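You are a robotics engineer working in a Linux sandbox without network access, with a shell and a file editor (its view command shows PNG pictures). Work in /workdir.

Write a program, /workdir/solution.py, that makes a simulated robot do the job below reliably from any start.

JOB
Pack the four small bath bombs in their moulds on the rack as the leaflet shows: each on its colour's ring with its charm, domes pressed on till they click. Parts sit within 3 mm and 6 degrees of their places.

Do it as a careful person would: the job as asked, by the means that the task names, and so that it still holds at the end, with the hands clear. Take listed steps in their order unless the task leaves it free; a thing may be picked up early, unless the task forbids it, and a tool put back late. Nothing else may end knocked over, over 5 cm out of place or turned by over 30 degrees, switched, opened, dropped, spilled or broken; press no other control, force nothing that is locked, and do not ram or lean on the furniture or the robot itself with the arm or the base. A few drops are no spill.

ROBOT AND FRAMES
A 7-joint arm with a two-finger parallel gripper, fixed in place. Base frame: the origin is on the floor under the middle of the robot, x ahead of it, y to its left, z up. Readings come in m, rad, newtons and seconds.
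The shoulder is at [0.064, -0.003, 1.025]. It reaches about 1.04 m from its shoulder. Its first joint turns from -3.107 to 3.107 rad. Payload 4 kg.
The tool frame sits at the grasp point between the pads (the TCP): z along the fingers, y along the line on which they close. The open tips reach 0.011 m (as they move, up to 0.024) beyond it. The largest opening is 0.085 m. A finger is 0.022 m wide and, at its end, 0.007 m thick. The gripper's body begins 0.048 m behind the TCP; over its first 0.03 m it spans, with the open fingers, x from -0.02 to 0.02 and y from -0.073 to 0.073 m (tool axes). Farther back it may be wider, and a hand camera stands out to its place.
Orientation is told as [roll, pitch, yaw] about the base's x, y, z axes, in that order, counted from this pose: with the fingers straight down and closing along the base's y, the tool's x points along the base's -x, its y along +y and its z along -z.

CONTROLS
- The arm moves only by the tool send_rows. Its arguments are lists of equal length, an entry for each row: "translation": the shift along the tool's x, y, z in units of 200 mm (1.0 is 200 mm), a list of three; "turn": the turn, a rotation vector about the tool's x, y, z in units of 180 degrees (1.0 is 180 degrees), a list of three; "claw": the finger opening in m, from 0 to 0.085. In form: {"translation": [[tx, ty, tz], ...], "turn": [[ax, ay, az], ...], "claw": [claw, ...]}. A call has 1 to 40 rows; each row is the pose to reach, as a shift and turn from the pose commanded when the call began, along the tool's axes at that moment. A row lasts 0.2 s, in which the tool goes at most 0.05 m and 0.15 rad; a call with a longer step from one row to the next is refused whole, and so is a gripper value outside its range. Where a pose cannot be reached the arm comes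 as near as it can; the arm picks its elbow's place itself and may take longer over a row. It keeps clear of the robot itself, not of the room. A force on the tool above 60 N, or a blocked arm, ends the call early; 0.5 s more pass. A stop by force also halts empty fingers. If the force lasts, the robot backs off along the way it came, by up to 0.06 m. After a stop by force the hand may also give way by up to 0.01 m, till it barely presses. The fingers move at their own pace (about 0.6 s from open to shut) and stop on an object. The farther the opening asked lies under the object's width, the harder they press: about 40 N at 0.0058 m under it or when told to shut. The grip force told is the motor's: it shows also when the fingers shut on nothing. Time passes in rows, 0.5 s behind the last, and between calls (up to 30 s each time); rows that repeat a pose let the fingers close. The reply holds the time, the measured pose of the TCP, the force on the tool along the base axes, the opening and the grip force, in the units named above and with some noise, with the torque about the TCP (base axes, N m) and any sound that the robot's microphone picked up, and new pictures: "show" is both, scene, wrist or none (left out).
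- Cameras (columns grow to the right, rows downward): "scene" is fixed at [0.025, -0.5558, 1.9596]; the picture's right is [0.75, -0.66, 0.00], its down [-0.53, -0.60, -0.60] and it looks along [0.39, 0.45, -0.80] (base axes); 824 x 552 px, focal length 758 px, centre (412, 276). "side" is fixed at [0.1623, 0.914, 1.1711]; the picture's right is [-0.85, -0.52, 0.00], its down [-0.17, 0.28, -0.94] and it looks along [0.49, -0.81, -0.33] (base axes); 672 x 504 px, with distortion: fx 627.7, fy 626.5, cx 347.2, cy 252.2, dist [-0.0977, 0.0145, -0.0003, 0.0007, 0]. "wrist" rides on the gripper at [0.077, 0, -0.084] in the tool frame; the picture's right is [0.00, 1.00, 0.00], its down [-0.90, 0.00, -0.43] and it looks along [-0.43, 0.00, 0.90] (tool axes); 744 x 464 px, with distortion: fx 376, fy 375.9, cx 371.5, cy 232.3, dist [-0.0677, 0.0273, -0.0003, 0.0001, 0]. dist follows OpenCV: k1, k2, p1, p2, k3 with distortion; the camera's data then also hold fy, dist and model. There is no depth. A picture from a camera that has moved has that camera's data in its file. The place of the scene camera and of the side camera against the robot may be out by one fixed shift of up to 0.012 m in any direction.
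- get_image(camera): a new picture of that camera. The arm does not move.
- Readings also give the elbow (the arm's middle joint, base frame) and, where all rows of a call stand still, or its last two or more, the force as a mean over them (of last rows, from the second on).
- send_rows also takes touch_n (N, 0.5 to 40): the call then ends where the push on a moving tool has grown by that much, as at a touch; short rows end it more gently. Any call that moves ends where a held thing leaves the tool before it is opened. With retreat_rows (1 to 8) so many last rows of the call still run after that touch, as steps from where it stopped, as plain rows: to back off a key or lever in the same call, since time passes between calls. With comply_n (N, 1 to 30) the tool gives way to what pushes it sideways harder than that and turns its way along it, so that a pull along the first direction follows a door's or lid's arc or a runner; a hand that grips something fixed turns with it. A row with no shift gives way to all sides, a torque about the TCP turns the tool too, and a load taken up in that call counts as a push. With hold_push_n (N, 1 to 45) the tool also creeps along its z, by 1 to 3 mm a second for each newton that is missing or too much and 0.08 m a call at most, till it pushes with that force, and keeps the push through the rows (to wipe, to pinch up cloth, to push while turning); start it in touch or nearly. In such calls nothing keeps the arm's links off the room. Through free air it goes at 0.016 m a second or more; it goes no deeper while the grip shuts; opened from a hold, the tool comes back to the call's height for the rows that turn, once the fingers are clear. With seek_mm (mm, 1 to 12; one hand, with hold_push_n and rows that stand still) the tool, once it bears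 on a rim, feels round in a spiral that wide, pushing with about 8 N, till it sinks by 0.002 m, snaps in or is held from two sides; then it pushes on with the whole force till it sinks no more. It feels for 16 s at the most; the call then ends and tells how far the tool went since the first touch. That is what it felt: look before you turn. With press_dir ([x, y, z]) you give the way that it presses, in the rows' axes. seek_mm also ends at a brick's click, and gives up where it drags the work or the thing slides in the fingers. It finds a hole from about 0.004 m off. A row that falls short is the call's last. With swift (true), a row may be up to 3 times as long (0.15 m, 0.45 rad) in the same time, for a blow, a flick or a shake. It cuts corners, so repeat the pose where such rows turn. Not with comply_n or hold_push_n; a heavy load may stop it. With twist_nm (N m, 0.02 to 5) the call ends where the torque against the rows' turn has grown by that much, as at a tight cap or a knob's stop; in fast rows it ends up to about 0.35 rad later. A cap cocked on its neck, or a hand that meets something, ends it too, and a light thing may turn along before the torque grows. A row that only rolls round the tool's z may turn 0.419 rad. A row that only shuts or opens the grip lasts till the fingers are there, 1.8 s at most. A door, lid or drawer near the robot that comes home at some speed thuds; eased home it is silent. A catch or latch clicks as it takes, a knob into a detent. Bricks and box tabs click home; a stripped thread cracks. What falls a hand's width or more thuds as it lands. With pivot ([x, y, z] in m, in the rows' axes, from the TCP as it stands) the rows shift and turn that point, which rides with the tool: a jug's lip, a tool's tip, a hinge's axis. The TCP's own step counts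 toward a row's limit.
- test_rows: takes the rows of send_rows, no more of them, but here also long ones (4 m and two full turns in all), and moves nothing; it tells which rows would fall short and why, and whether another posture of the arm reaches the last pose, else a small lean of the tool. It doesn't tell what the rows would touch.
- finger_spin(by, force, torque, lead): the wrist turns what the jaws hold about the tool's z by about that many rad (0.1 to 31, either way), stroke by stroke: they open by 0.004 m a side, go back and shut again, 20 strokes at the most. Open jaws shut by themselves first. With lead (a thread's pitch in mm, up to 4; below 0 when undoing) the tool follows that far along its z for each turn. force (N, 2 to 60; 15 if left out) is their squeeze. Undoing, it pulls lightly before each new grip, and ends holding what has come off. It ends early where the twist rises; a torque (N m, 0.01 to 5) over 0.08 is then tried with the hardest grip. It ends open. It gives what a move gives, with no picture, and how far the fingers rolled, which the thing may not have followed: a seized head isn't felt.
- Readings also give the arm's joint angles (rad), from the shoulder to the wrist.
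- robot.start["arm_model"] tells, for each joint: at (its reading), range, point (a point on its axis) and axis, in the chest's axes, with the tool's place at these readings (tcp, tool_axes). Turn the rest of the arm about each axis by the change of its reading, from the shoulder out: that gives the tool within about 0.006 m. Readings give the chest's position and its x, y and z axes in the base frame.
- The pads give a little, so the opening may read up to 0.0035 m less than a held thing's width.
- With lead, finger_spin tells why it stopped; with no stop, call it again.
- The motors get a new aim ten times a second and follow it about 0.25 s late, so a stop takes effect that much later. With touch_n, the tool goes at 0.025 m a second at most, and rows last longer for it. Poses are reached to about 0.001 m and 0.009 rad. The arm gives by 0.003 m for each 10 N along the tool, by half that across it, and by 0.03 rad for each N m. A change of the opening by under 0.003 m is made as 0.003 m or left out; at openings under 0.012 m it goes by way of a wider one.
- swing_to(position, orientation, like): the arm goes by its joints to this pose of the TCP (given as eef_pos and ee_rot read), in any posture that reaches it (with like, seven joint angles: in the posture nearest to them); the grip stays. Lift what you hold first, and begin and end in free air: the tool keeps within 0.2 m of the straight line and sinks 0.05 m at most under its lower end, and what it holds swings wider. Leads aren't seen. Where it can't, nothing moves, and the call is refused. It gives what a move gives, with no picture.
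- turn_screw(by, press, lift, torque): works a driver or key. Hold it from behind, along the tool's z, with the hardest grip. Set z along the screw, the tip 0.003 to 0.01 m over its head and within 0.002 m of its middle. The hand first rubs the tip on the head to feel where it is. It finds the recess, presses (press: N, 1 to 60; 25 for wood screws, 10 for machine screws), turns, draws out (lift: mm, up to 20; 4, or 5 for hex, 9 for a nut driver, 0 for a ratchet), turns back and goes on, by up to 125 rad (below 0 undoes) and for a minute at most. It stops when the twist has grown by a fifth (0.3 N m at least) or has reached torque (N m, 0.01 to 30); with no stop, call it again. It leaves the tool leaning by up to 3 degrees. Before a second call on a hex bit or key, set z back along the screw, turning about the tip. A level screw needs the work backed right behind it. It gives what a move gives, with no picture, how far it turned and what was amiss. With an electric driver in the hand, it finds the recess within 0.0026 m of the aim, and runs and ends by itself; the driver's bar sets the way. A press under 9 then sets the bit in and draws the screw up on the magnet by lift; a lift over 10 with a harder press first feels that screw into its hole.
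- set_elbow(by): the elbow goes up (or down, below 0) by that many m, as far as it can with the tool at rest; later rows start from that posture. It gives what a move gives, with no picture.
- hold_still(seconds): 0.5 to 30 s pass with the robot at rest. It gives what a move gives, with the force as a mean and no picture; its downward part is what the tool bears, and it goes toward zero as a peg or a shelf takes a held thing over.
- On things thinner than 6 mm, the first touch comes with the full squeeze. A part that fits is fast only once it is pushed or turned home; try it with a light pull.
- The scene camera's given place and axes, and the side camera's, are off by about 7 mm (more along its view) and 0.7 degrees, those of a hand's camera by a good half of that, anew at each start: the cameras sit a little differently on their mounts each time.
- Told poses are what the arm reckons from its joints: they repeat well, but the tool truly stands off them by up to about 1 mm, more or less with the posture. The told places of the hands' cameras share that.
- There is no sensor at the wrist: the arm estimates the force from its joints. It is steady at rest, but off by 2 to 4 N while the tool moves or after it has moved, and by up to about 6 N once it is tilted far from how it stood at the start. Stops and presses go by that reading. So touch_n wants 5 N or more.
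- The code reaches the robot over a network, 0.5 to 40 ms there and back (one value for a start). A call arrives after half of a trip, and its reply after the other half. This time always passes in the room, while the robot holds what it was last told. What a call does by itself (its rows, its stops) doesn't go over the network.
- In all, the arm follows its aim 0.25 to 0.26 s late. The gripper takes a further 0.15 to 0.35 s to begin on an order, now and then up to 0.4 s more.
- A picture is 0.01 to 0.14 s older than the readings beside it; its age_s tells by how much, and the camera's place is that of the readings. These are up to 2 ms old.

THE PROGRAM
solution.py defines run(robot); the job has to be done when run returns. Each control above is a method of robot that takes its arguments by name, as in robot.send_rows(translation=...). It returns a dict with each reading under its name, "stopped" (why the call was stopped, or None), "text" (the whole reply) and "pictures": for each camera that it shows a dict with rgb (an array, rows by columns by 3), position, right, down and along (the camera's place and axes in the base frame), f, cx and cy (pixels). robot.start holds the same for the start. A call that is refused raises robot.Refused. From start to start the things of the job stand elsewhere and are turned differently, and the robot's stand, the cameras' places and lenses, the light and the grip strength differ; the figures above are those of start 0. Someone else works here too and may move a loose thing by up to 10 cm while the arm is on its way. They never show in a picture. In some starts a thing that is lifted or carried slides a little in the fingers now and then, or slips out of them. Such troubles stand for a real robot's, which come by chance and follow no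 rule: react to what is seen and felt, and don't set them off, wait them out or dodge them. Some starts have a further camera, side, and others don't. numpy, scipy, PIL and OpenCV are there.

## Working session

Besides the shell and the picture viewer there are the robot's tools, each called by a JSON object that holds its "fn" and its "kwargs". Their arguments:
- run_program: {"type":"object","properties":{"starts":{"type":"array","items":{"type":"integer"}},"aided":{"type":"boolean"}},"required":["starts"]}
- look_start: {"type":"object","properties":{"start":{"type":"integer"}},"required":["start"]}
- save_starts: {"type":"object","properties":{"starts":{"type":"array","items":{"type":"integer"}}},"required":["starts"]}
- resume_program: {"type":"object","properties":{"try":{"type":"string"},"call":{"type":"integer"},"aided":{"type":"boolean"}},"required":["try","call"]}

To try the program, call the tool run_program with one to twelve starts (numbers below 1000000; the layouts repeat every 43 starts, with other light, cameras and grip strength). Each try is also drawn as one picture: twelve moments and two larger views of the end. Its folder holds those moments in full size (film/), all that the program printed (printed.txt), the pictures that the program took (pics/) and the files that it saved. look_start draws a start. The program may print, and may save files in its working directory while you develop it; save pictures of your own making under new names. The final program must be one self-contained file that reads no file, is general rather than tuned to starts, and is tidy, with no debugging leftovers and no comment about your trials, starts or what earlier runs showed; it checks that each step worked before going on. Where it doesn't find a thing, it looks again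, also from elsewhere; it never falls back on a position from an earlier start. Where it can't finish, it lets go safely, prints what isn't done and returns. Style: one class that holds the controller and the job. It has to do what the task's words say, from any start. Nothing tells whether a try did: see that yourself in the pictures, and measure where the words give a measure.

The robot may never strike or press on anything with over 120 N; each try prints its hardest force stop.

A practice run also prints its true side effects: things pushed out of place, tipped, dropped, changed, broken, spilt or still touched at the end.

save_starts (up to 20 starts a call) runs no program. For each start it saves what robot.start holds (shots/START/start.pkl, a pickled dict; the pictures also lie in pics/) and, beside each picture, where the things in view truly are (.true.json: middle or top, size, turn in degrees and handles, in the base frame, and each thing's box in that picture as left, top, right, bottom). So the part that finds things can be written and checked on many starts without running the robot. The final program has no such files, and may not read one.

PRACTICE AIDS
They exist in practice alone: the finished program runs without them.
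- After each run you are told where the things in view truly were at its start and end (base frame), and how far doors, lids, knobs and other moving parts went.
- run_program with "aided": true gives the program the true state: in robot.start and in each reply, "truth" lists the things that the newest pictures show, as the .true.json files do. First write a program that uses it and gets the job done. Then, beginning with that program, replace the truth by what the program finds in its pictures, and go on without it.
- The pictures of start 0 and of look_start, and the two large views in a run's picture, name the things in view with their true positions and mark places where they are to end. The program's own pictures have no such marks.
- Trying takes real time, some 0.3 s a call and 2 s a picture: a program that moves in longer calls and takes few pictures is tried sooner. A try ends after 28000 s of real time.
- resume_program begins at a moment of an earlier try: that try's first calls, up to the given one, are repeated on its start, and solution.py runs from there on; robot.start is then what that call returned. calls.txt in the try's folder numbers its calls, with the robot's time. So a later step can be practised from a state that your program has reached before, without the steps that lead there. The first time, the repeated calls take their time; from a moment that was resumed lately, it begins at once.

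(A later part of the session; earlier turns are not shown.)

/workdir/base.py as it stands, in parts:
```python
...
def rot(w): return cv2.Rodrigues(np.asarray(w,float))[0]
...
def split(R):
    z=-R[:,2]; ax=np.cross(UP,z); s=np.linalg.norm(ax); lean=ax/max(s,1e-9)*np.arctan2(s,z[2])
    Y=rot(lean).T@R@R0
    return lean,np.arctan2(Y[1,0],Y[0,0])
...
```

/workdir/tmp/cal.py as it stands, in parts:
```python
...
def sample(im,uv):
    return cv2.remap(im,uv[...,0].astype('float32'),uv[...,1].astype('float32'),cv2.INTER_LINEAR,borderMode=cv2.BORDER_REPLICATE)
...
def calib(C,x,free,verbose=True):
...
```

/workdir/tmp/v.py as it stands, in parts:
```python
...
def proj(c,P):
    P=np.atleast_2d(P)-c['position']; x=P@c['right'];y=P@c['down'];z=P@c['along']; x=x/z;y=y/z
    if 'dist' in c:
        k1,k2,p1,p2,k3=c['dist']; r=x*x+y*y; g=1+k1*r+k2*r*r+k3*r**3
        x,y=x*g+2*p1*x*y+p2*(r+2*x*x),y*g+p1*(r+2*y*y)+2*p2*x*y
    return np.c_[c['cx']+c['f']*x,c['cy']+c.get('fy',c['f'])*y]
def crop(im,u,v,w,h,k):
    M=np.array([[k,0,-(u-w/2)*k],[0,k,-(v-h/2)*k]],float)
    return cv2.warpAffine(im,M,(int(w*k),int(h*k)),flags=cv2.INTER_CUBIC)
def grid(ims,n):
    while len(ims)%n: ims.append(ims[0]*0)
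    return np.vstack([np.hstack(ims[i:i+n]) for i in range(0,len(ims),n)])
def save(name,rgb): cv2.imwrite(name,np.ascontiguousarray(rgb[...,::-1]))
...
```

```bash
cd /workdir && cat > tmp/ds.py <<'EOF'
import sys; sys.path.insert(0,'tmp'); sys.path.insert(0,'.')
from v import *
ST=[5,13,18,41,42,17,29,39,14,11]
def load(s): return pickle.load(open(f'runs/012_start{s}/log.pkl','rb'))
EOF
python -c "
from tmp.ds import *
ims=[]
for s in ST:
    L=load(s); ims.append(cv2.resize(L[0]['pictures']['wrist']['rgb'],None,fx=.8,fy=.8,interpolation=cv2.INTER_AREA))
    print(s,[r['tag'] for r in L][:14],len(L))
save('tmp/a.png',grid(ims[:9],3))
"
```

```text
5 ['survey', 'cal', 'cal', 'cal', 'cal', 'cups', 'cups', 'cup', 'dome', 'tray', 'tray', 'ball', 'heart', 'heart'] 24
13 ['survey', 'cal', 'cal', 'cal', 'cal', 'cups', 'cups', 'cup', 'dome', 'tray', 'tray', 'ball', 'heart', 'heart'] 24
18 ['survey', 'cal', 'cal', 'cal', 'cal', 'cups', 'cups', 'cup', 'dome', 'tray', 'tray', 'ball', 'heart', 'heart'] 24
41 ['survey', 'cal', 'cal', 'cal', 'cal', 'cups', 'cups', 'cup', 'dome', 'tray', 'tray', 'ball', 'heart', 'heart'] 24
42 ['survey', 'cal', 'cal', 'cal', 'cal', 'cups', 'cups', 'cup', 'dome', 'tray', 'tray', 'ball', 'heart', 'heart'] 24
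17 ['survey', 'cal', 'cal', 'cal', 'cal', 'cups', 'cups', 'cup', 'dome', 'tray', 'tray', 'ball', 'heart', 'heart'] 24
29 ['survey', 'cal', 'cal', 'cal', 'cal', 'cups', 'cups', 'cup', 'dome', 'tray', 'tray', 'ball', 'heart', 'heart'] 24
39 ['survey', 'cal', 'cal', 'cal', 'cal', 'cups', 'cups', 'cup', 'dome', 'tray', 'tray', 'ball', 'heart', 'heart'] 24
14 ['survey', 'cal', 'cal', 'cal', 'cal', 'cups', 'cups', 'cup', 'dome', 'tray', 'tray', 'ball', 'heart', 'heart'] 24
11 ['survey', 'cal', 'cal', 'cal', 'cal', 'cups', 'cups', 'cup', 'dome', 'tray', 'tray', 'ball', 'heart', 'heart'] 24
```

View /workdir/tmp/a.png

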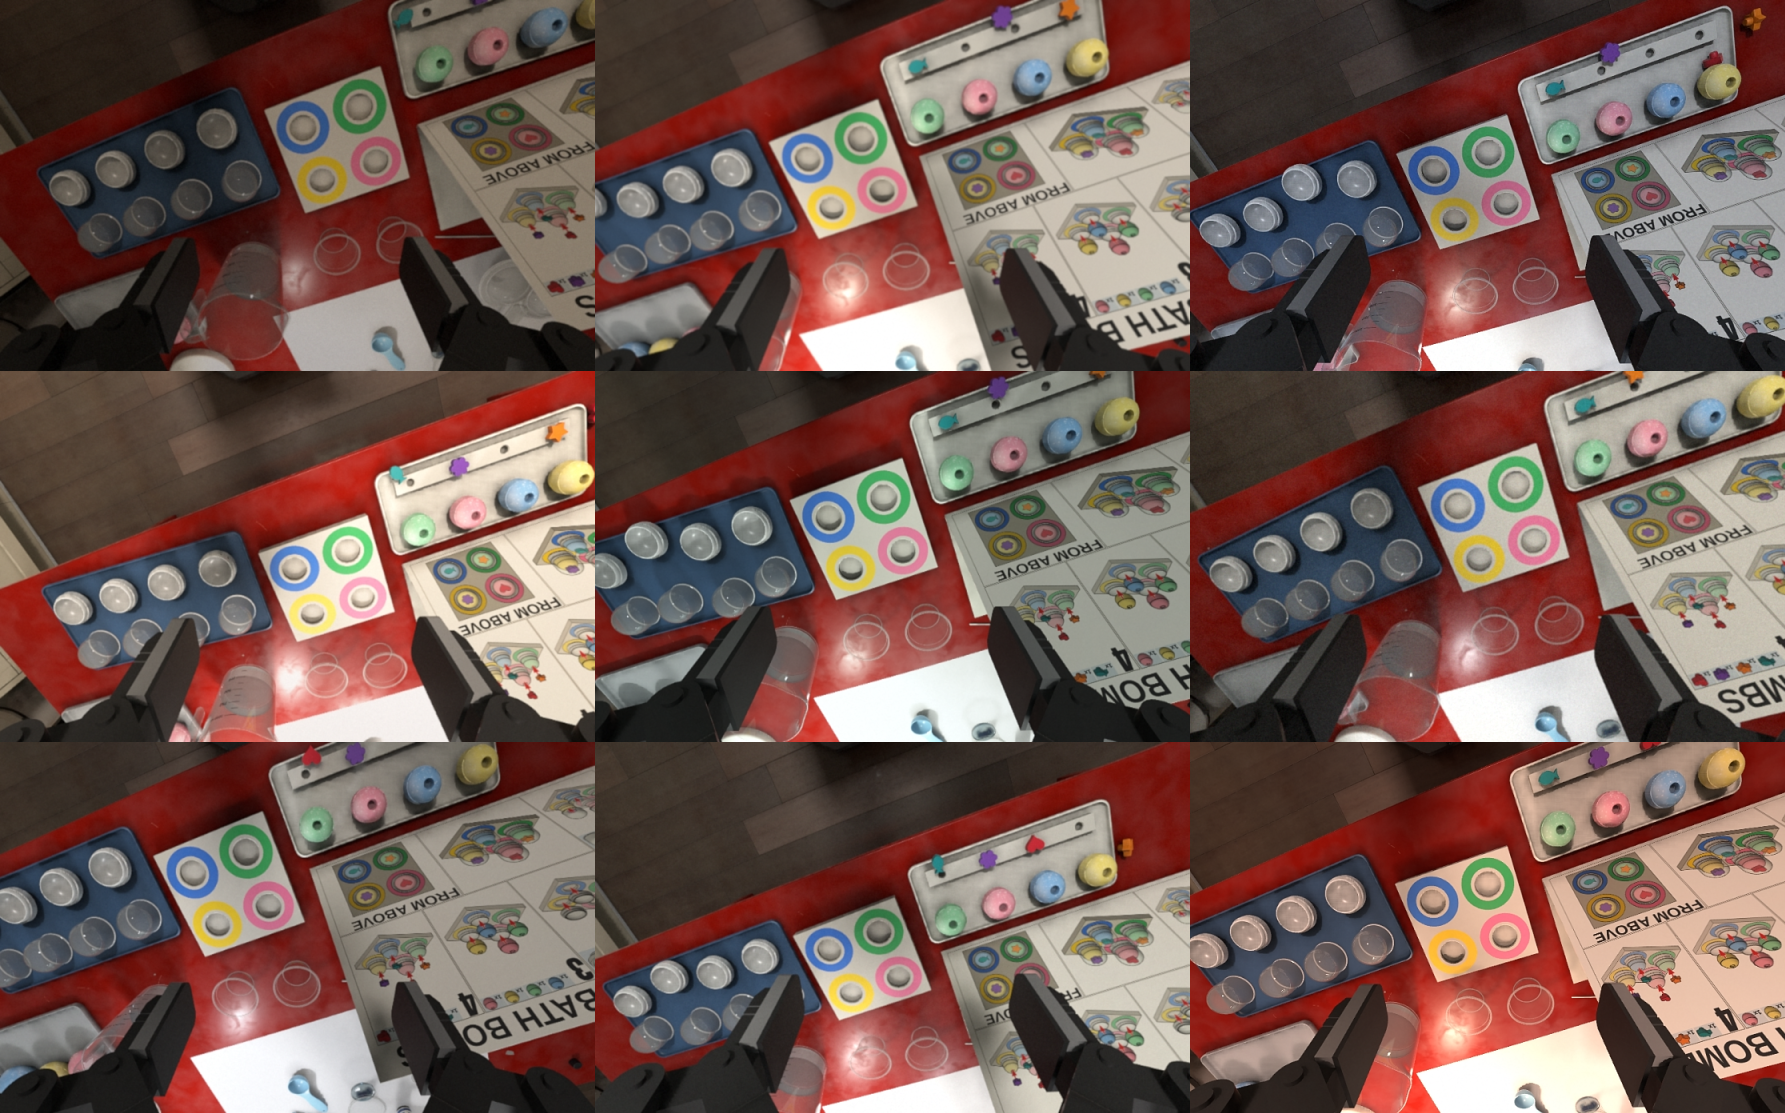

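```bash
cd /workdir && python -c "
from tmp.ds import *
L=load(18)
ims=[cv2.resize(r['pictures']['wrist']['rgb'],None,fx=.8,fy=.8,interpolation=cv2.INTER_AREA) for r in L]
save('tmp/a.png',grid(ims[1:13],3))
save('tmp/b.png',grid(ims[12:24],3))
"
```

```text
(no output)
```

View /workdir/tmp/a.png

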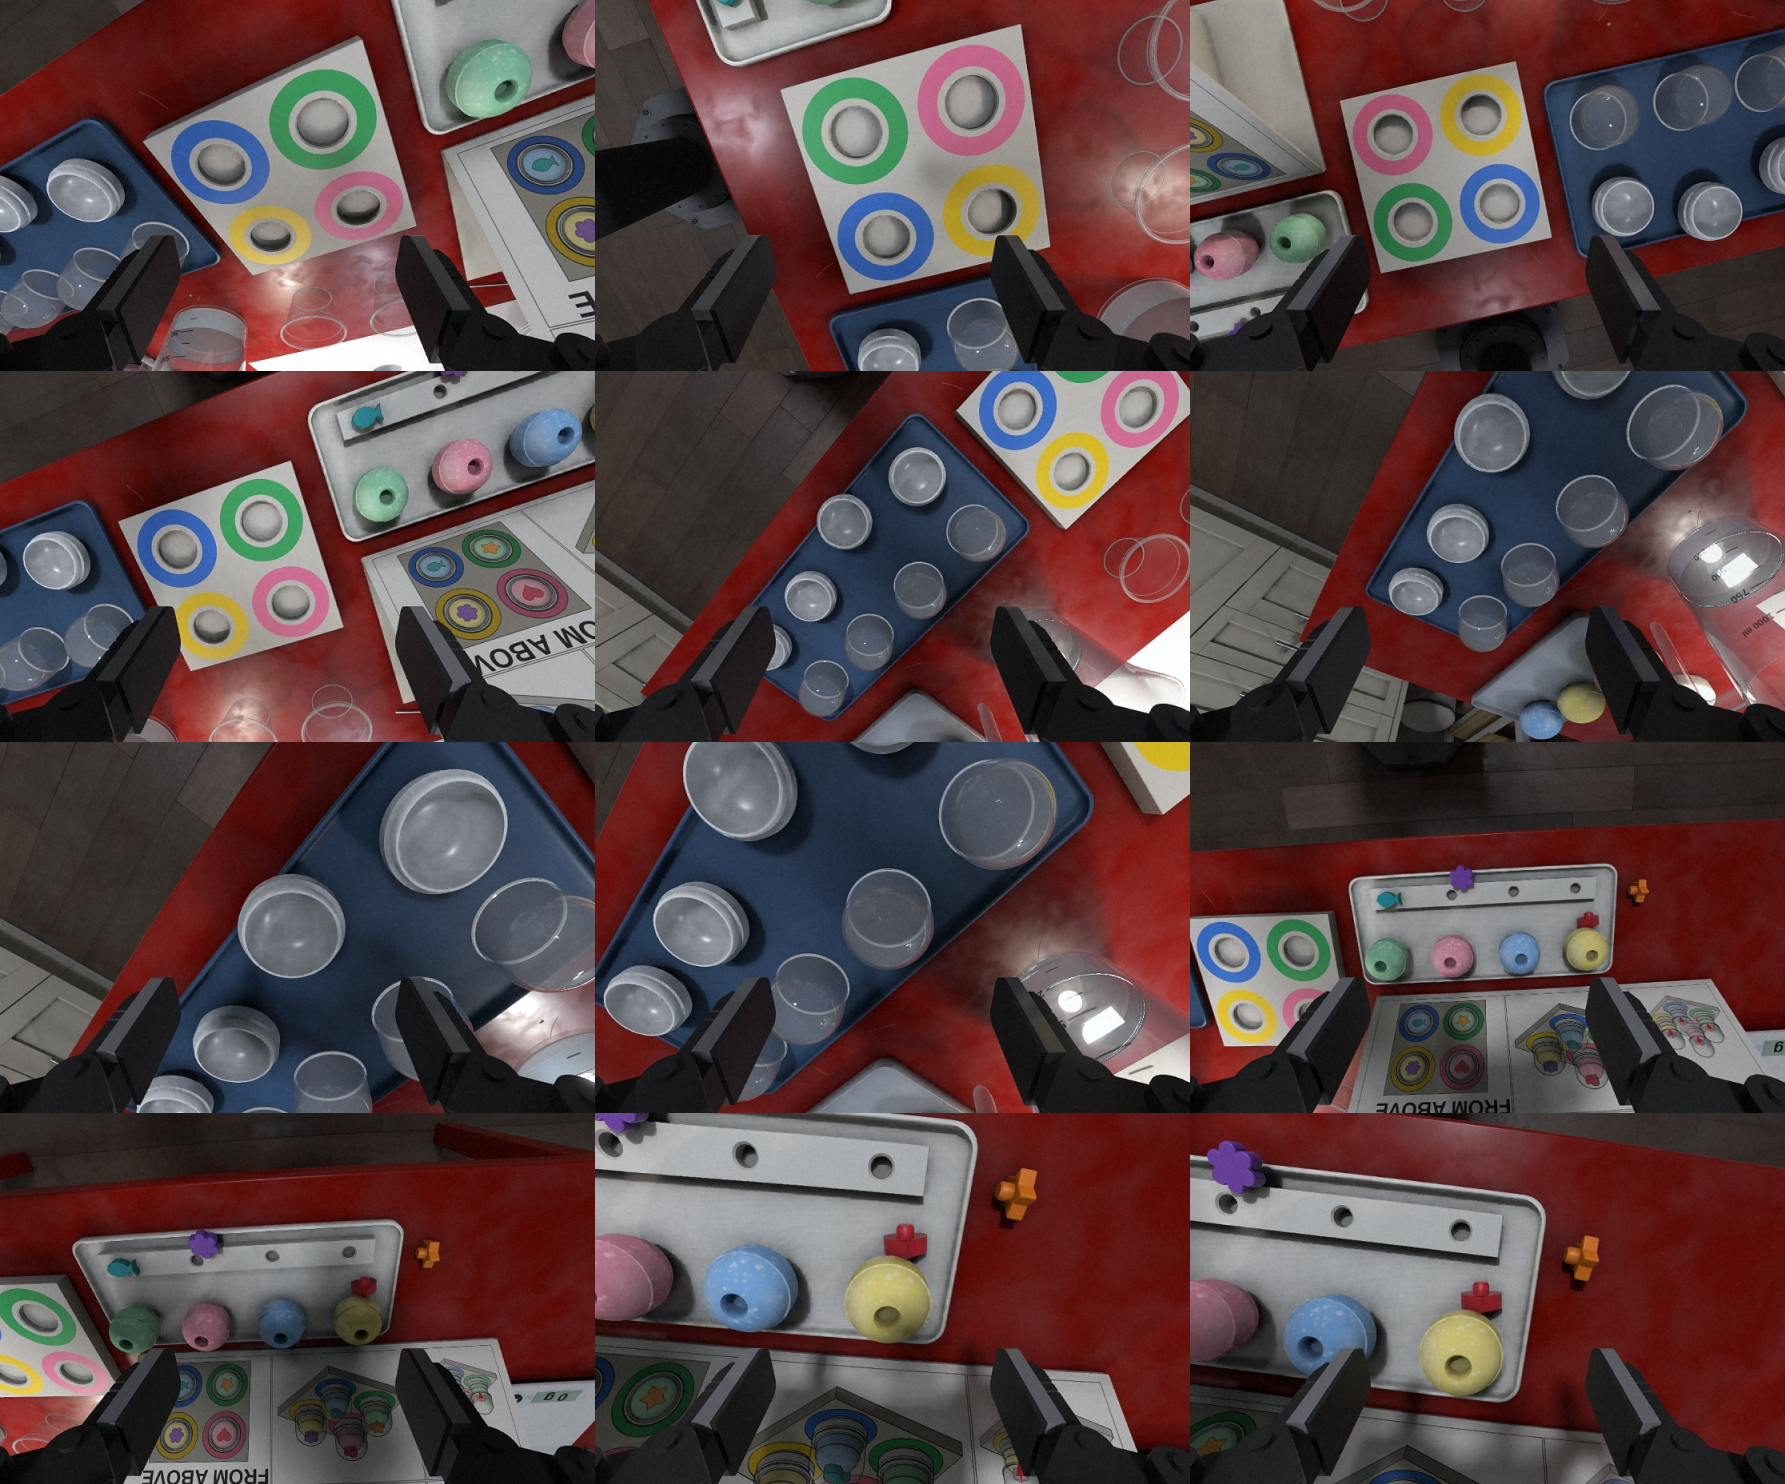

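View /workdir/tmp/b.png

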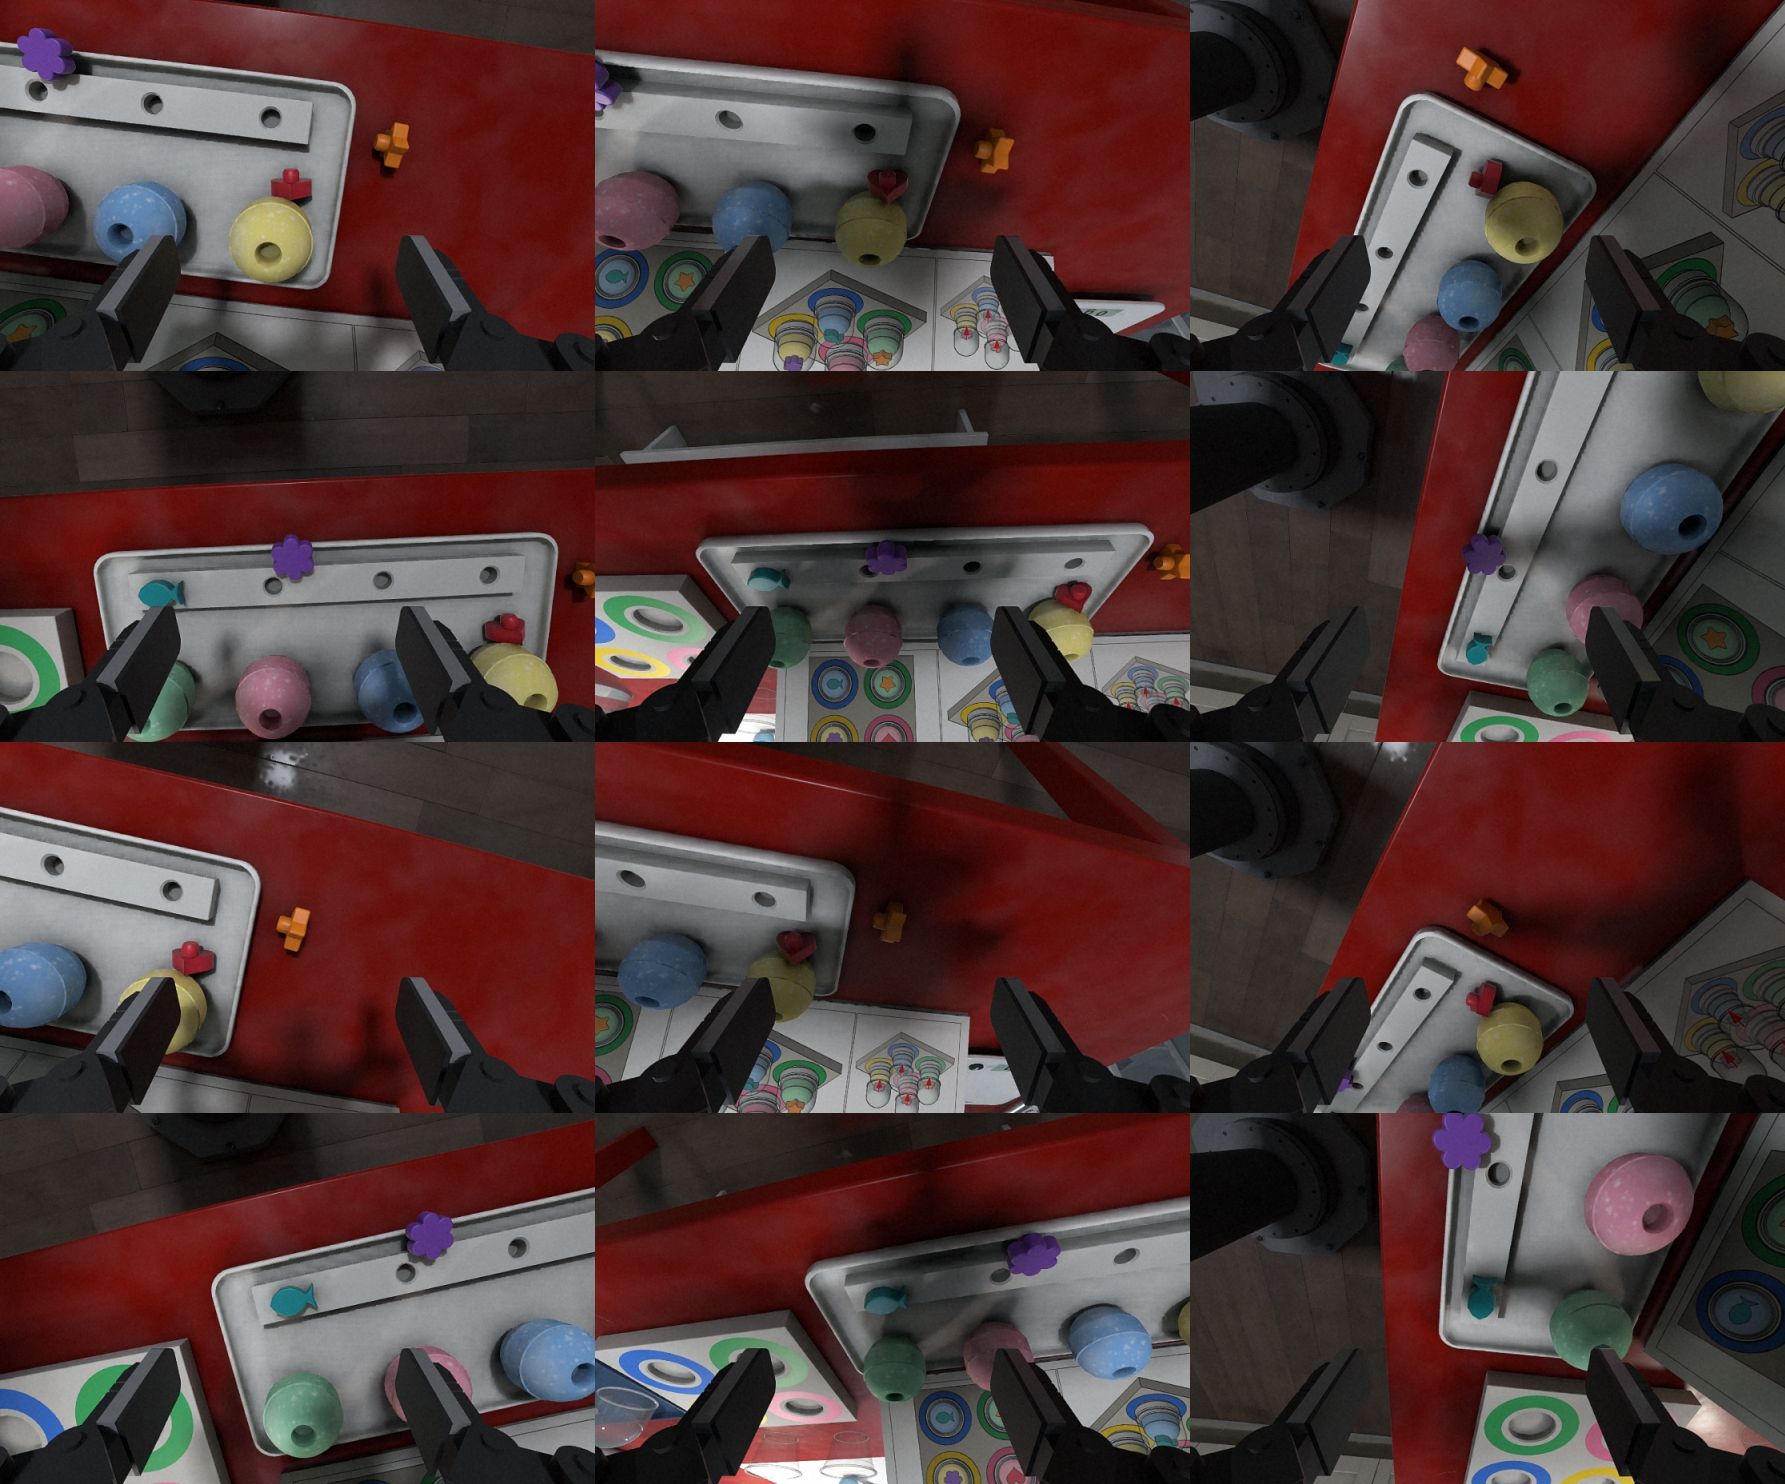

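```bash
cd /workdir && python -c "
from tmp.ds import *
rows=[]
for s in ST:
    L=load(s); ims=[]
    for r in L[12:]:
        c=r['pictures']['wrist']; t=[t for t in r['truth'] if r['tag'] in t['name']]
        if not t: ims.append(np.zeros((150,150,3),'uint8')); continue
        u,v=proj(c,t[0]['centre'])[0]
        ims.append(crop(c['rgb'],u,v,100,100,1.5))
    rows.append(np.hstack(ims))
    print(s,[(t['name'].split()[1],t['centre'],t['yaw'],t['tilt']) for t in L[9]['truth'] if 'charm' in t['name']])
save('tmp/a.png',np.vstack(rows))
print(L[9]['truth'][0], [t['name'] for t in L[0]['truth']])
"
```

```text
5 [('heart', [0.516, 0.508, 0.748], 0.0, 180), ('flower', [0.477, 0.282, 0.756], -92.0, 0), ('star', [0.483, 0.418, 0.756], -92.0, 0), ('fish', [0.472, 0.182, 0.755], 111.0, 10)]
13 [('heart', [0.493, 0.359, 0.748], -6.0, 180), ('flower', [0.475, 0.178, 0.759], -54.0, 12), ('star', [0.496, 0.262, 0.756], -90.0, 0), ('fish', [0.495, 0.058, 0.756], -90.0, 0)]
18 [('heart', [0.58, 0.328, 0.755], -82.0, 90), ('flower', [0.525, 0.189, 0.759], 3.0, 12), ('star', [0.551, 0.382, 0.752], 176.0, 90), ('fish', [0.545, 0.108, 0.756], -90.0, 0)]
41 [('heart', [0.59, 0.425, 0.748], 178.0, 0), ('flower', [0.595, 0.226, 0.756], -90.0, 0), ('star', [0.596, 0.362, 0.756], -90.0, 0), ('fish', [0.577, 0.141, 0.755], -157.0, 9)]
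42 [('heart', [0.492, 0.35, 0.755], 152.0, 50), ('flower', [0.476, 0.18, 0.759], 142.0, 12), ('star', [0.496, 0.312, 0.756], -90.0, 0), ('fish', [0.495, 0.108, 0.756], -90.0, 0)]
17 [('heart', [0.482, 0.418, 0.752], 60.0, 62), ('flower', [0.477, 0.295, 0.755], -70.0, 11), ('star', [0.479, 0.225, 0.757], -122.0, 6), ('fish', [0.495, 0.158, 0.756], -90.0, 0)]
29 [('heart', [0.426, 0.072, 0.759], -103.0, 14), ('flower', [0.445, 0.126, 0.756], -90.0, 0), ('star', [0.425, 0.263, 0.759], 140.0, 11), ('fish', [0.45, 0.293, 0.752], -2.0, 90)]
39 [('heart', [0.595, 0.194, 0.756], -90.0, 0), ('flower', [0.595, 0.126, 0.756], -90.0, 0), ('star', [0.649, 0.326, 0.749], 179.0, 43), ('fish', [0.576, 0.056, 0.759], 174.0, 11)]
14 [('heart', [0.474, 0.252, 0.756], -90.0, 0), ('flower', [0.475, 0.184, 0.756], -90.0, 0), ('star', [0.476, 0.32, 0.756], -90.0, 0), ('fish', [0.474, 0.116, 0.756], -90.0, 0)]
11 [('heart', [0.418, 0.346, 0.755], -134.0, 12), ('flower', [0.437, 0.287, 0.756], -89.0, 0), ('star', [0.431, 0.455, 0.753], -112.0, 40), ('fish', [0.423, 0.188, 0.752], -35.0, 0)]
{'name': 'mould rack', 'centre': [0.561, 0.051, 0.749], 'size': [0.172, 0.172, 0.018], 'yaw': -86.0, 'tilt': 0, 'foot_top_z': [0.74, 0.758]} ['mould rack', 'mould cup', 'small pink bath ball', 'red heart charm', 'mould cup', 'small yellow bath ball', 'purple flower charm', 'mould cup', 'small green bath ball', 'orange star charm', 'mould cup', 'small blue bath ball', 'teal fish charm', 'mould dome', 'mould dome', 'mould dome']
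```

View /workdir/tmp/a.png

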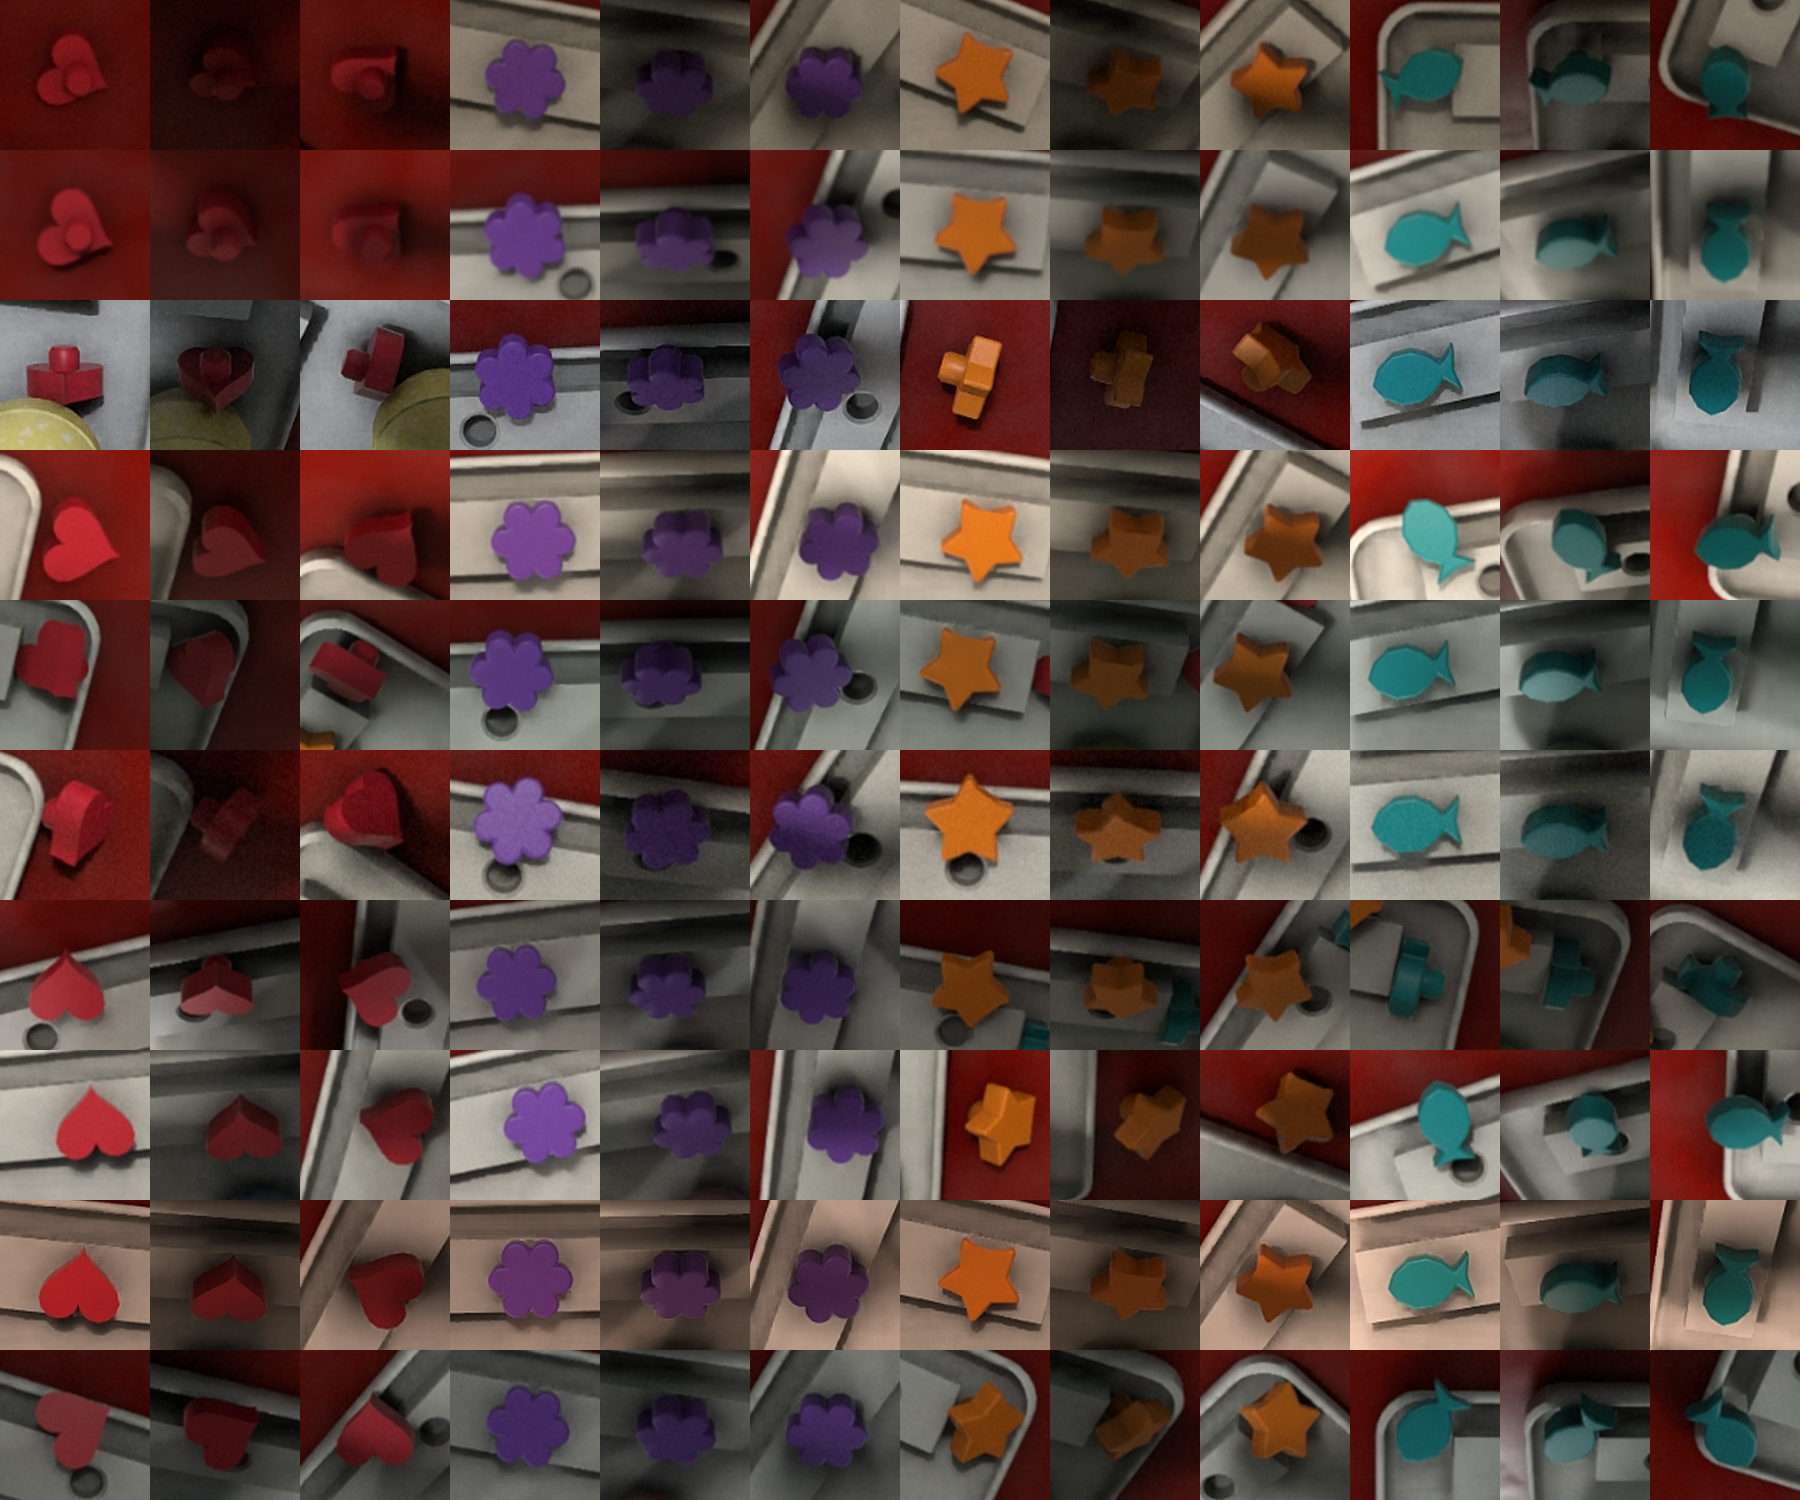

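```bash
cd /workdir && python -c "
from tmp.ds import *
rows=[]
for s in [5,13,41,17]:
    L=load(s)
    for k in [9,12,13,14]:
        r=L[k]
        c=r['pictures']['wrist']; t=[t for t in r['truth'] if 'heart' in t['name']]
        if not t: continue
        u,v=proj(c,t[0]['centre'])[0]
        im=cv2.GaussianBlur(c['rgb'].astype('float32'),(0,0),1.0)
        I=crop(im,u,v,100,100,1.1); R,G,B=I.transpose(2,0,1)
        def nz(f):
            lo,hi=np.percentile(f,[1,99]); return np.repeat(np.clip((f-lo)/(hi-lo)*255,0,255)[...,None],3,2).astype('uint8')
        f=[(B-G)/(R+10),np.log((B+3)/(G+3)),B/(R+10),np.log(R+3),np.log(B+3),(B-1.1*G)/(R-G+20)]
        rows.append(np.hstack([np.clip(I*255/I.max(),0,255).astype('uint8')]+[nz(x) for x in f]))
        print(s,k,I[50:60,50:60].mean((0,1)).round(),I[5:15,90:100].mean((0,1)).round(),I[90:100,90:100].mean((0,1)).round())
save('tmp/a.png',grid(rows,2))
"
```

```text
5 9 [107.  17.  20.] [78.  8.  3.] [79. 12.  7.]
5 12 [119.  20.  23.] [82. 14.  8.] [81. 16. 10.]
5 13 [34.  4.  4.] [36.  5.  3.] [32.  5.  3.]
5 14 [81.  9. 12.] [86. 14.  8.] [37.  5.  3.]
13 9 [105.  17.  22.] [82. 18. 14.] [88. 15.  9.]
13 12 [136.  27.  33.] [92. 20. 15.] [94. 18. 13.]
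13 13 [65. 12. 14.] [53. 12.  8.] [57. 19. 15.]
13 14 [74. 13. 16.] [114.  27.  21.] [90. 23. 18.]
41 9 [173.  40.  45.] [143.  26.  17.] [134.  32.  25.]
41 12 [195.  42.  49.] [131.  22.  13.] [119.  27.  20.]
41 13 [73. 15. 16.] [51. 10.  7.] [58. 25. 20.]
41 14 [86.  9. 11.] [136.  35.  28.] [55. 14. 10.]
17 9 [114.  30.  33.] [115.  17.   9.] [114.  30.  25.]
17 12 [146.  34.  39.] [111.  21.  15.] [108.  26.  20.]
17 13 [57. 14. 14.] [54.  8.  5.] [44. 16. 13.]
17 14 [89. 13. 18.] [107.  25.  19.] [28. 15. 13.]
```

View /workdir/tmp/a.png

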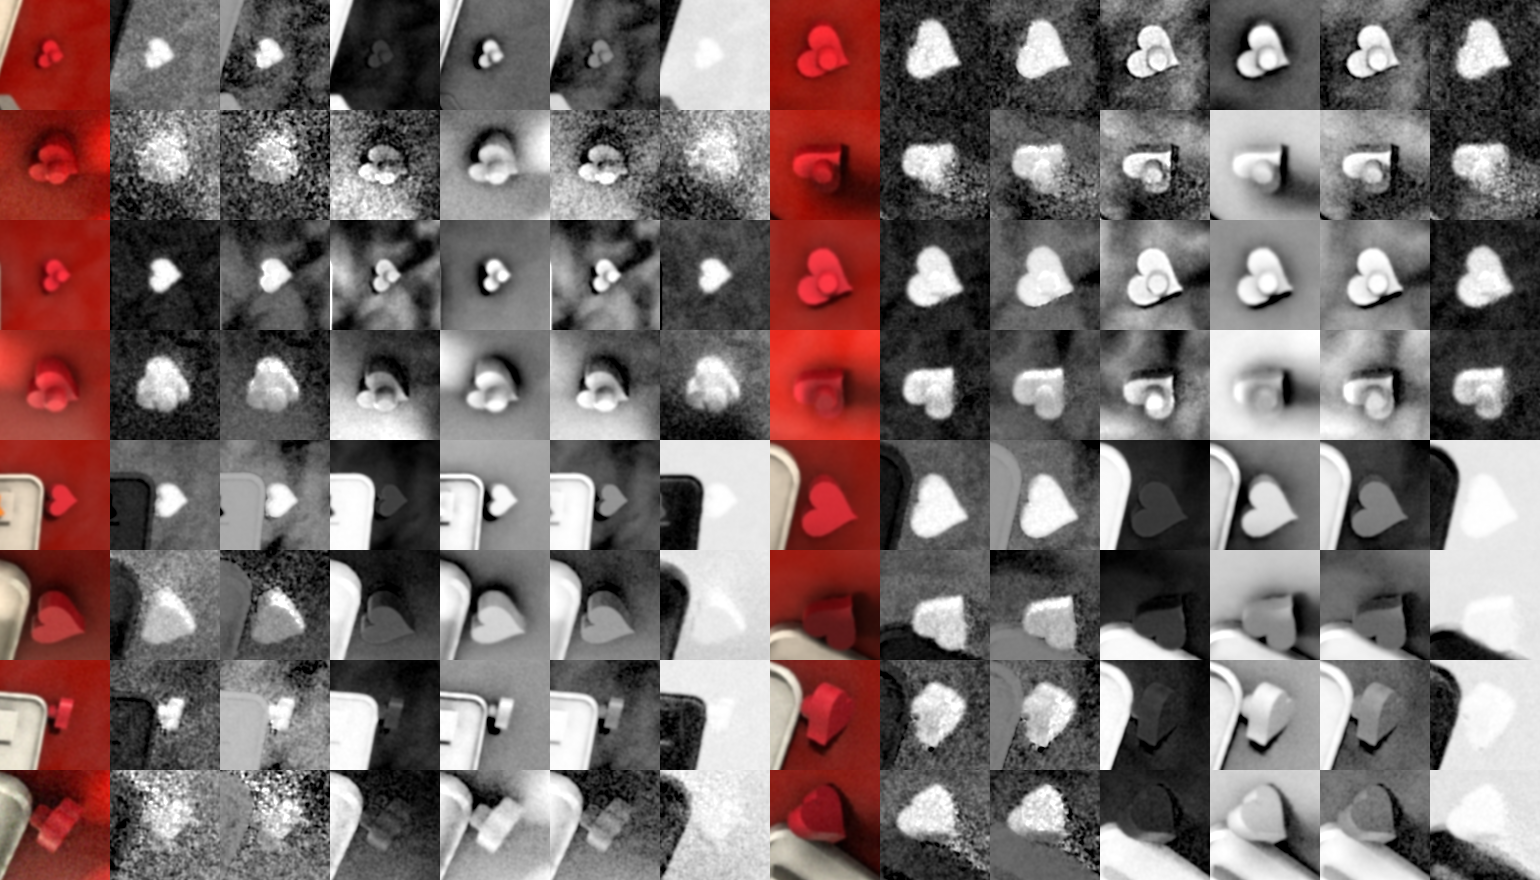

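```bash
cd /workdir && cat > tmp/col.py <<'EOF'
from tmp.ds import *
from tmp.cal import *
X={}
def hs(c):
    h=cv2.cvtColor(np.float32(c)[None,None],cv2.COLOR_RGB2HSV)[0,0]; return h
out={}
for s in ST:
    L=load(s); C=[r['pictures']['wrist'] for r in L]
    t=[t for t in L[1]['truth'] if 'rack' in t['name']][0]
    x0=[0]*6+[*t['centre'][:2],.758,np.radians(t['yaw']),.043,.0384,.0246,0,0]
    x=calib(C[:5],x0,[6,7,9,3,4,5],False)
    x=calib(C[:5],x,[0,1,2,3,4,5,6,7,8,9],True); X[s]=x
    Rr=rot([0,0,x[9]]); o=x[6:9]
    def col(c,P):
        uv=proj(fix(c,x),P); return np.median(sample(c['rgb'].astype('float32'),uv[None])[0],0)
    W=[col(c,o+np.array([[0,0,0],[.01,0,0],[-.01,0,0],[0,.01,0],[0,-.01,0]])) for c in C[:5]]
    w=W[0]/W[0].mean(); print(s,t['centre'],'white',np.round(W).astype(int).tolist())
    for n,(a,b) in dict(pink=(-1,1),yellow=(1,1),green=(-1,-1),blue=(1,-1)).items():
        out.setdefault('ring '+n,[]).append(hs(col(C[4],o+np.c_[a*.043+.031*np.cos(th),b*.043+.031*np.sin(th),0*th]@Rr.T)/w))
    for t in L[9]['truth']:
        r=.013 if 'ball' in t['name'] else .003
        if 'ball' in t['name'] or 'charm' in t['name']:
            out.setdefault(t['name'],[]).append(hs(col(C[9],t['centre']+np.c_[r*np.cos(th),r*np.sin(th),0*th])/w))
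    c=[t['centre'] for t in L[5]['truth'] if 'cup' in t['name']]
    out.setdefault('cup',[]).append(hs(col(C[5],c[1]+np.c_[.015*np.cos(th),.015*np.sin(th),0*th+.01])/w))
    out.setdefault('tray',[]).append(hs(col(C[5],np.mean(c,0)+np.c_[.04+.005*np.cos(th),.005*np.sin(th),0*th-.014])/w))
    c=[t['centre'] for t in L[5]['truth'] if 'dome' in t['name']]
    out.setdefault('dome',[]).append(hs(col(C[5],c[1]+np.c_[.015*np.cos(th),.015*np.sin(th),0*th-.01])/w))
    out.setdefault('table',[]).append(hs(col(C[4],o+np.c_[-.13+.015*np.cos(th),.015*np.sin(th),0*th-.018])/w))
for k,v in out.items():
    v=np.array(v); v[:,0]=(v[:,0]+60)%360-60
    print(f'{k:24}','h',np.round(v[:,0]).astype(int),'s',np.round(v[:,1]*100).astype(int),'v',np.round([v[:,2].min(),v[:,2].max()]))
pickle.dump(X,open('tmp/X.pkl','wb'))
EOF
PYTHONPATH=. python tmp/col.py
```

```text
Traceback (most recent call last):
  File "/workdir/tmp/col.py", line 1, in <module>
    from tmp.ds import *
  File "/workdir/tmp/ds.py", line 2, in <module>
    from v import *
  File "/workdir/tmp/v.py", line 1, in <module>
    import cv2,numpy as np,pickle,sys
ModuleNotFoundError: No module named 'cv2'
```

```bash
cd /workdir && echo $PYTHONPATH && python -m tmp.col
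```

```text
[-0.89 -0.18 -4.59] [0.21 0.25 0.33] [ 0.60461  0.05006  0.75757 -1.57231  0.043    0.0384   0.0246   0.
  0.     ] [0.17, 0.14, 0.18, 0.16, 0.14]
5 [0.605, 0.05, 0.749] white [[148, 136, 120], [133, 122, 110], [129, 120, 108], [128, 119, 107], [159, 147, 130]]
[-0.57 -4.75  2.14] [-0.53 -0.06 -0.09] [ 0.60288 -0.09472  0.75791 -1.56746  0.043    0.0384   0.0246   0.
  0.     ] [0.21, 0.27, 0.21, 0.18, 0.22]
13 [0.604, -0.094, 0.749] white [[198, 187, 169], [193, 181, 164], [177, 167, 150], [218, 207, 188], [177, 167, 151]]
[3.43 2.36 3.85] [0.03 0.11 0.09] [ 0.64321 -0.05207  0.75886 -1.59108  0.043    0.0384   0.0246   0.
  0.     ] [0.1, 0.17, 0.13, 0.1, 0.12]
18 [0.642, -0.053, 0.749] white [[149, 147, 142], [152, 150, 144], [150, 146, 141], [155, 153, 151], [176, 172, 167]]
[-3.06 -2.89  3.13] [-0.05 -0.03  0.22] [ 7.06160e-01 -9.10000e-04  7.58130e-01 -1.57044e+00  4.30000e-02
  3.84000e-02  2.46000e-02  0.00000e+00  0.00000e+00] [0.1, 0.18, 0.17, 0.19, 0.12]
41 [0.705, 0.0, 0.749] white [[249, 237, 219], [196, 183, 167], [179, 168, 153], [193, 181, 166], [191, 179, 163]]
[3.03 1.97 1.83] [ 0.02  0.63 -0.13] [ 0.60419 -0.04968  0.75804 -1.57332  0.043    0.0384   0.0246   0.
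  0.     ] [0.09, 0.14, 0.1, 0.09, 0.12]
42 [0.605, -0.05, 0.749] white [[194, 196, 182], [168, 170, 156], [185, 187, 172], [185, 187, 173], [206, 209, 194]]
[ 2.25 -0.1  11.32] [-0.06  0.23 -0.27] [ 6.04040e-01  5.60000e-04  7.58080e-01 -1.57015e+00  4.30000e-02
  3.84000e-02  2.46000e-02  0.00000e+00  0.00000e+00] [0.12, 0.13, 0.12, 0.12, 0.09]
17 [0.605, 0.0, 0.749] white [[197, 192, 180], [170, 168, 158], [152, 151, 143], [145, 144, 137], [200, 193, 182]]
[ 1.37 -1.43 -7.24] [0.02 0.23 0.17] [ 0.55478 -0.10061  0.75829 -1.57071  0.043    0.0384   0.0246   0.
  0.     ] [0.1, 0.08, 0.08, 0.07, 0.08]
29 [0.555, -0.1, 0.749] white [[175, 171, 163], [159, 156, 149], [163, 159, 154], [183, 179, 170], [163, 160, 153]]
[-5.8   2.54 -2.88] [-0.12 -0.06  0.28] [ 0.69081 -0.10339  0.75927 -1.55046  0.043    0.0384   0.0246   0.
  0.     ] [0.11, 0.09, 0.09, 0.09, 0.12]
39 [0.691, -0.103, 0.749] white [[195, 188, 177], [175, 169, 157], [155, 150, 138], [217, 211, 197], [148, 145, 133]]
[-0.7  -1.01  1.41] [ 0.17 -0.28  0.38] [ 0.62041 -0.05329  0.75777 -1.6176   0.043    0.0384   0.0246   0.
  0.     ] [0.07, 0.11, 0.12, 0.1, 0.08]
14 [0.621, -0.053, 0.749] white [[228, 186, 159], [214, 174, 148], [209, 170, 145], [233, 190, 162], [240, 196, 168]]
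[-1.25 -1.57  1.04] [-0.5   0.1   0.44] [ 0.56079  0.05084  0.75745 -1.50391  0.043    0.0384   0.0246   0.
  0.     ] [0.1, 0.15, 0.16, 0.13, 0.11]
11 [0.561, 0.051, 0.749] white [[160, 159, 153], [149, 149, 142], [149, 150, 142], [156, 155, 148], [171, 170, 162]]
ring pink                h [-26 -25 -26 -23 -26 -26 -25 -24 -31 -25] s [45 42 46 41 42 46 44 46 38 44] v [159. 231.]
ring yellow              h [51 51 49 49 51 50 50 50 54 51] s [75 72 71 68 71 71 71 71 70 72] v [159. 233.]
ring green               h [140 141 144 139 142 140 141 140 142 141] s [60 60 60 57 60 59 62 59 60 61] v [119. 179.]
ring blue                h [219 219 219 219 219 219 219 219 219 218] s [70 70 71 64 70 69 69 70 70 71] v [153. 202.]
small pink bath ball     h [-16 -24 -30 -13 -21 -17 -14 -17 -25 -16] s [33 29 31 31 33 31 33 32 31 32] v [135. 220.]
red heart charm          h [-4 -6 -7 -5 -5 -4 -5 -6 -6 -5] s [88 83 74 77 78 71 69 73 76 59] v [ 85. 195.]
small yellow bath ball   h [49 54 55 50 54 51 51 53 55 52] s [37 33 31 38 36 35 42 36 34 36] v [128. 216.]
purple flower charm      h [268 265 264 271 265 265 268 266 265 265] s [58 60 61 54 58 44 57 57 58 56] v [101. 180.]
small green bath ball    h [142 151 156 133 147 144 137 143 151 144] s [27 30 30 23 31 27 28 30 28 31] v [ 96. 172.]
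orange star charm        h [28 29 25 29 27 28 27 27 28 28] s [89 85 78 85 84 85 89 87 85 88] v [102. 228.]
small blue bath ball     h [210 213 213 211 212 211 211 211 213 209] s [37 42 44 36 43 37 41 41 43 41] v [137. 219.]
teal fish charm          h [185 186 189 184 186 186 184 186 187 184] s [83 76 77 61 76 75 72 71 75 75] v [ 62. 164.]
cup                      h [170 214 219  52 211 220 222 210 217 204] s [ 2  9 15  1  7  6  1  5 10  6] v [ 68. 157.]
tray                     h [214 216 217 215 214 214 215 216 217 213] s [49 48 53 43 51 48 46 49 48 49] v [43. 99.]
dome                     h [218 217 221 221 215 215 217 217 221 213] s [14 18 19  6 17 14 14 15 16 17] v [ 65. 110.]
table                    h [3 3 1 3 3 2 3 3 4 3] s [80 80 80 77 82 76 80 81 85 81] v [ 79. 147.]
```

```bash
cd /workdir && python -c "
from tmp.ds import *
L=pickle.load(open('runs/008_start38/log.pkl','rb')); print(len(L))
ims=[cv2.resize(r['pictures']['wrist']['rgb'][40:440,150:600],None,fx=1,fy=1) for r in L]
save('tmp/a.png',grid(ims[:16],4))
L=pickle.load(open('runs/011_start9/log.pkl','rb')); print(len(L),[r.get('tag') for r in L])
"
```

```text
27
63 [None, None, None, None, None, None, None, None, None, None, None, None, None, None, None, None, None, None, None, None, None, None, None, None, None, None, None, None, None, None, None, None, None, None, None, None, None, None, None, None, None, None, None, None, None, None, None, None, None, None, None, None, None, None, None, None, None, None, None, None, None, None, None]
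```

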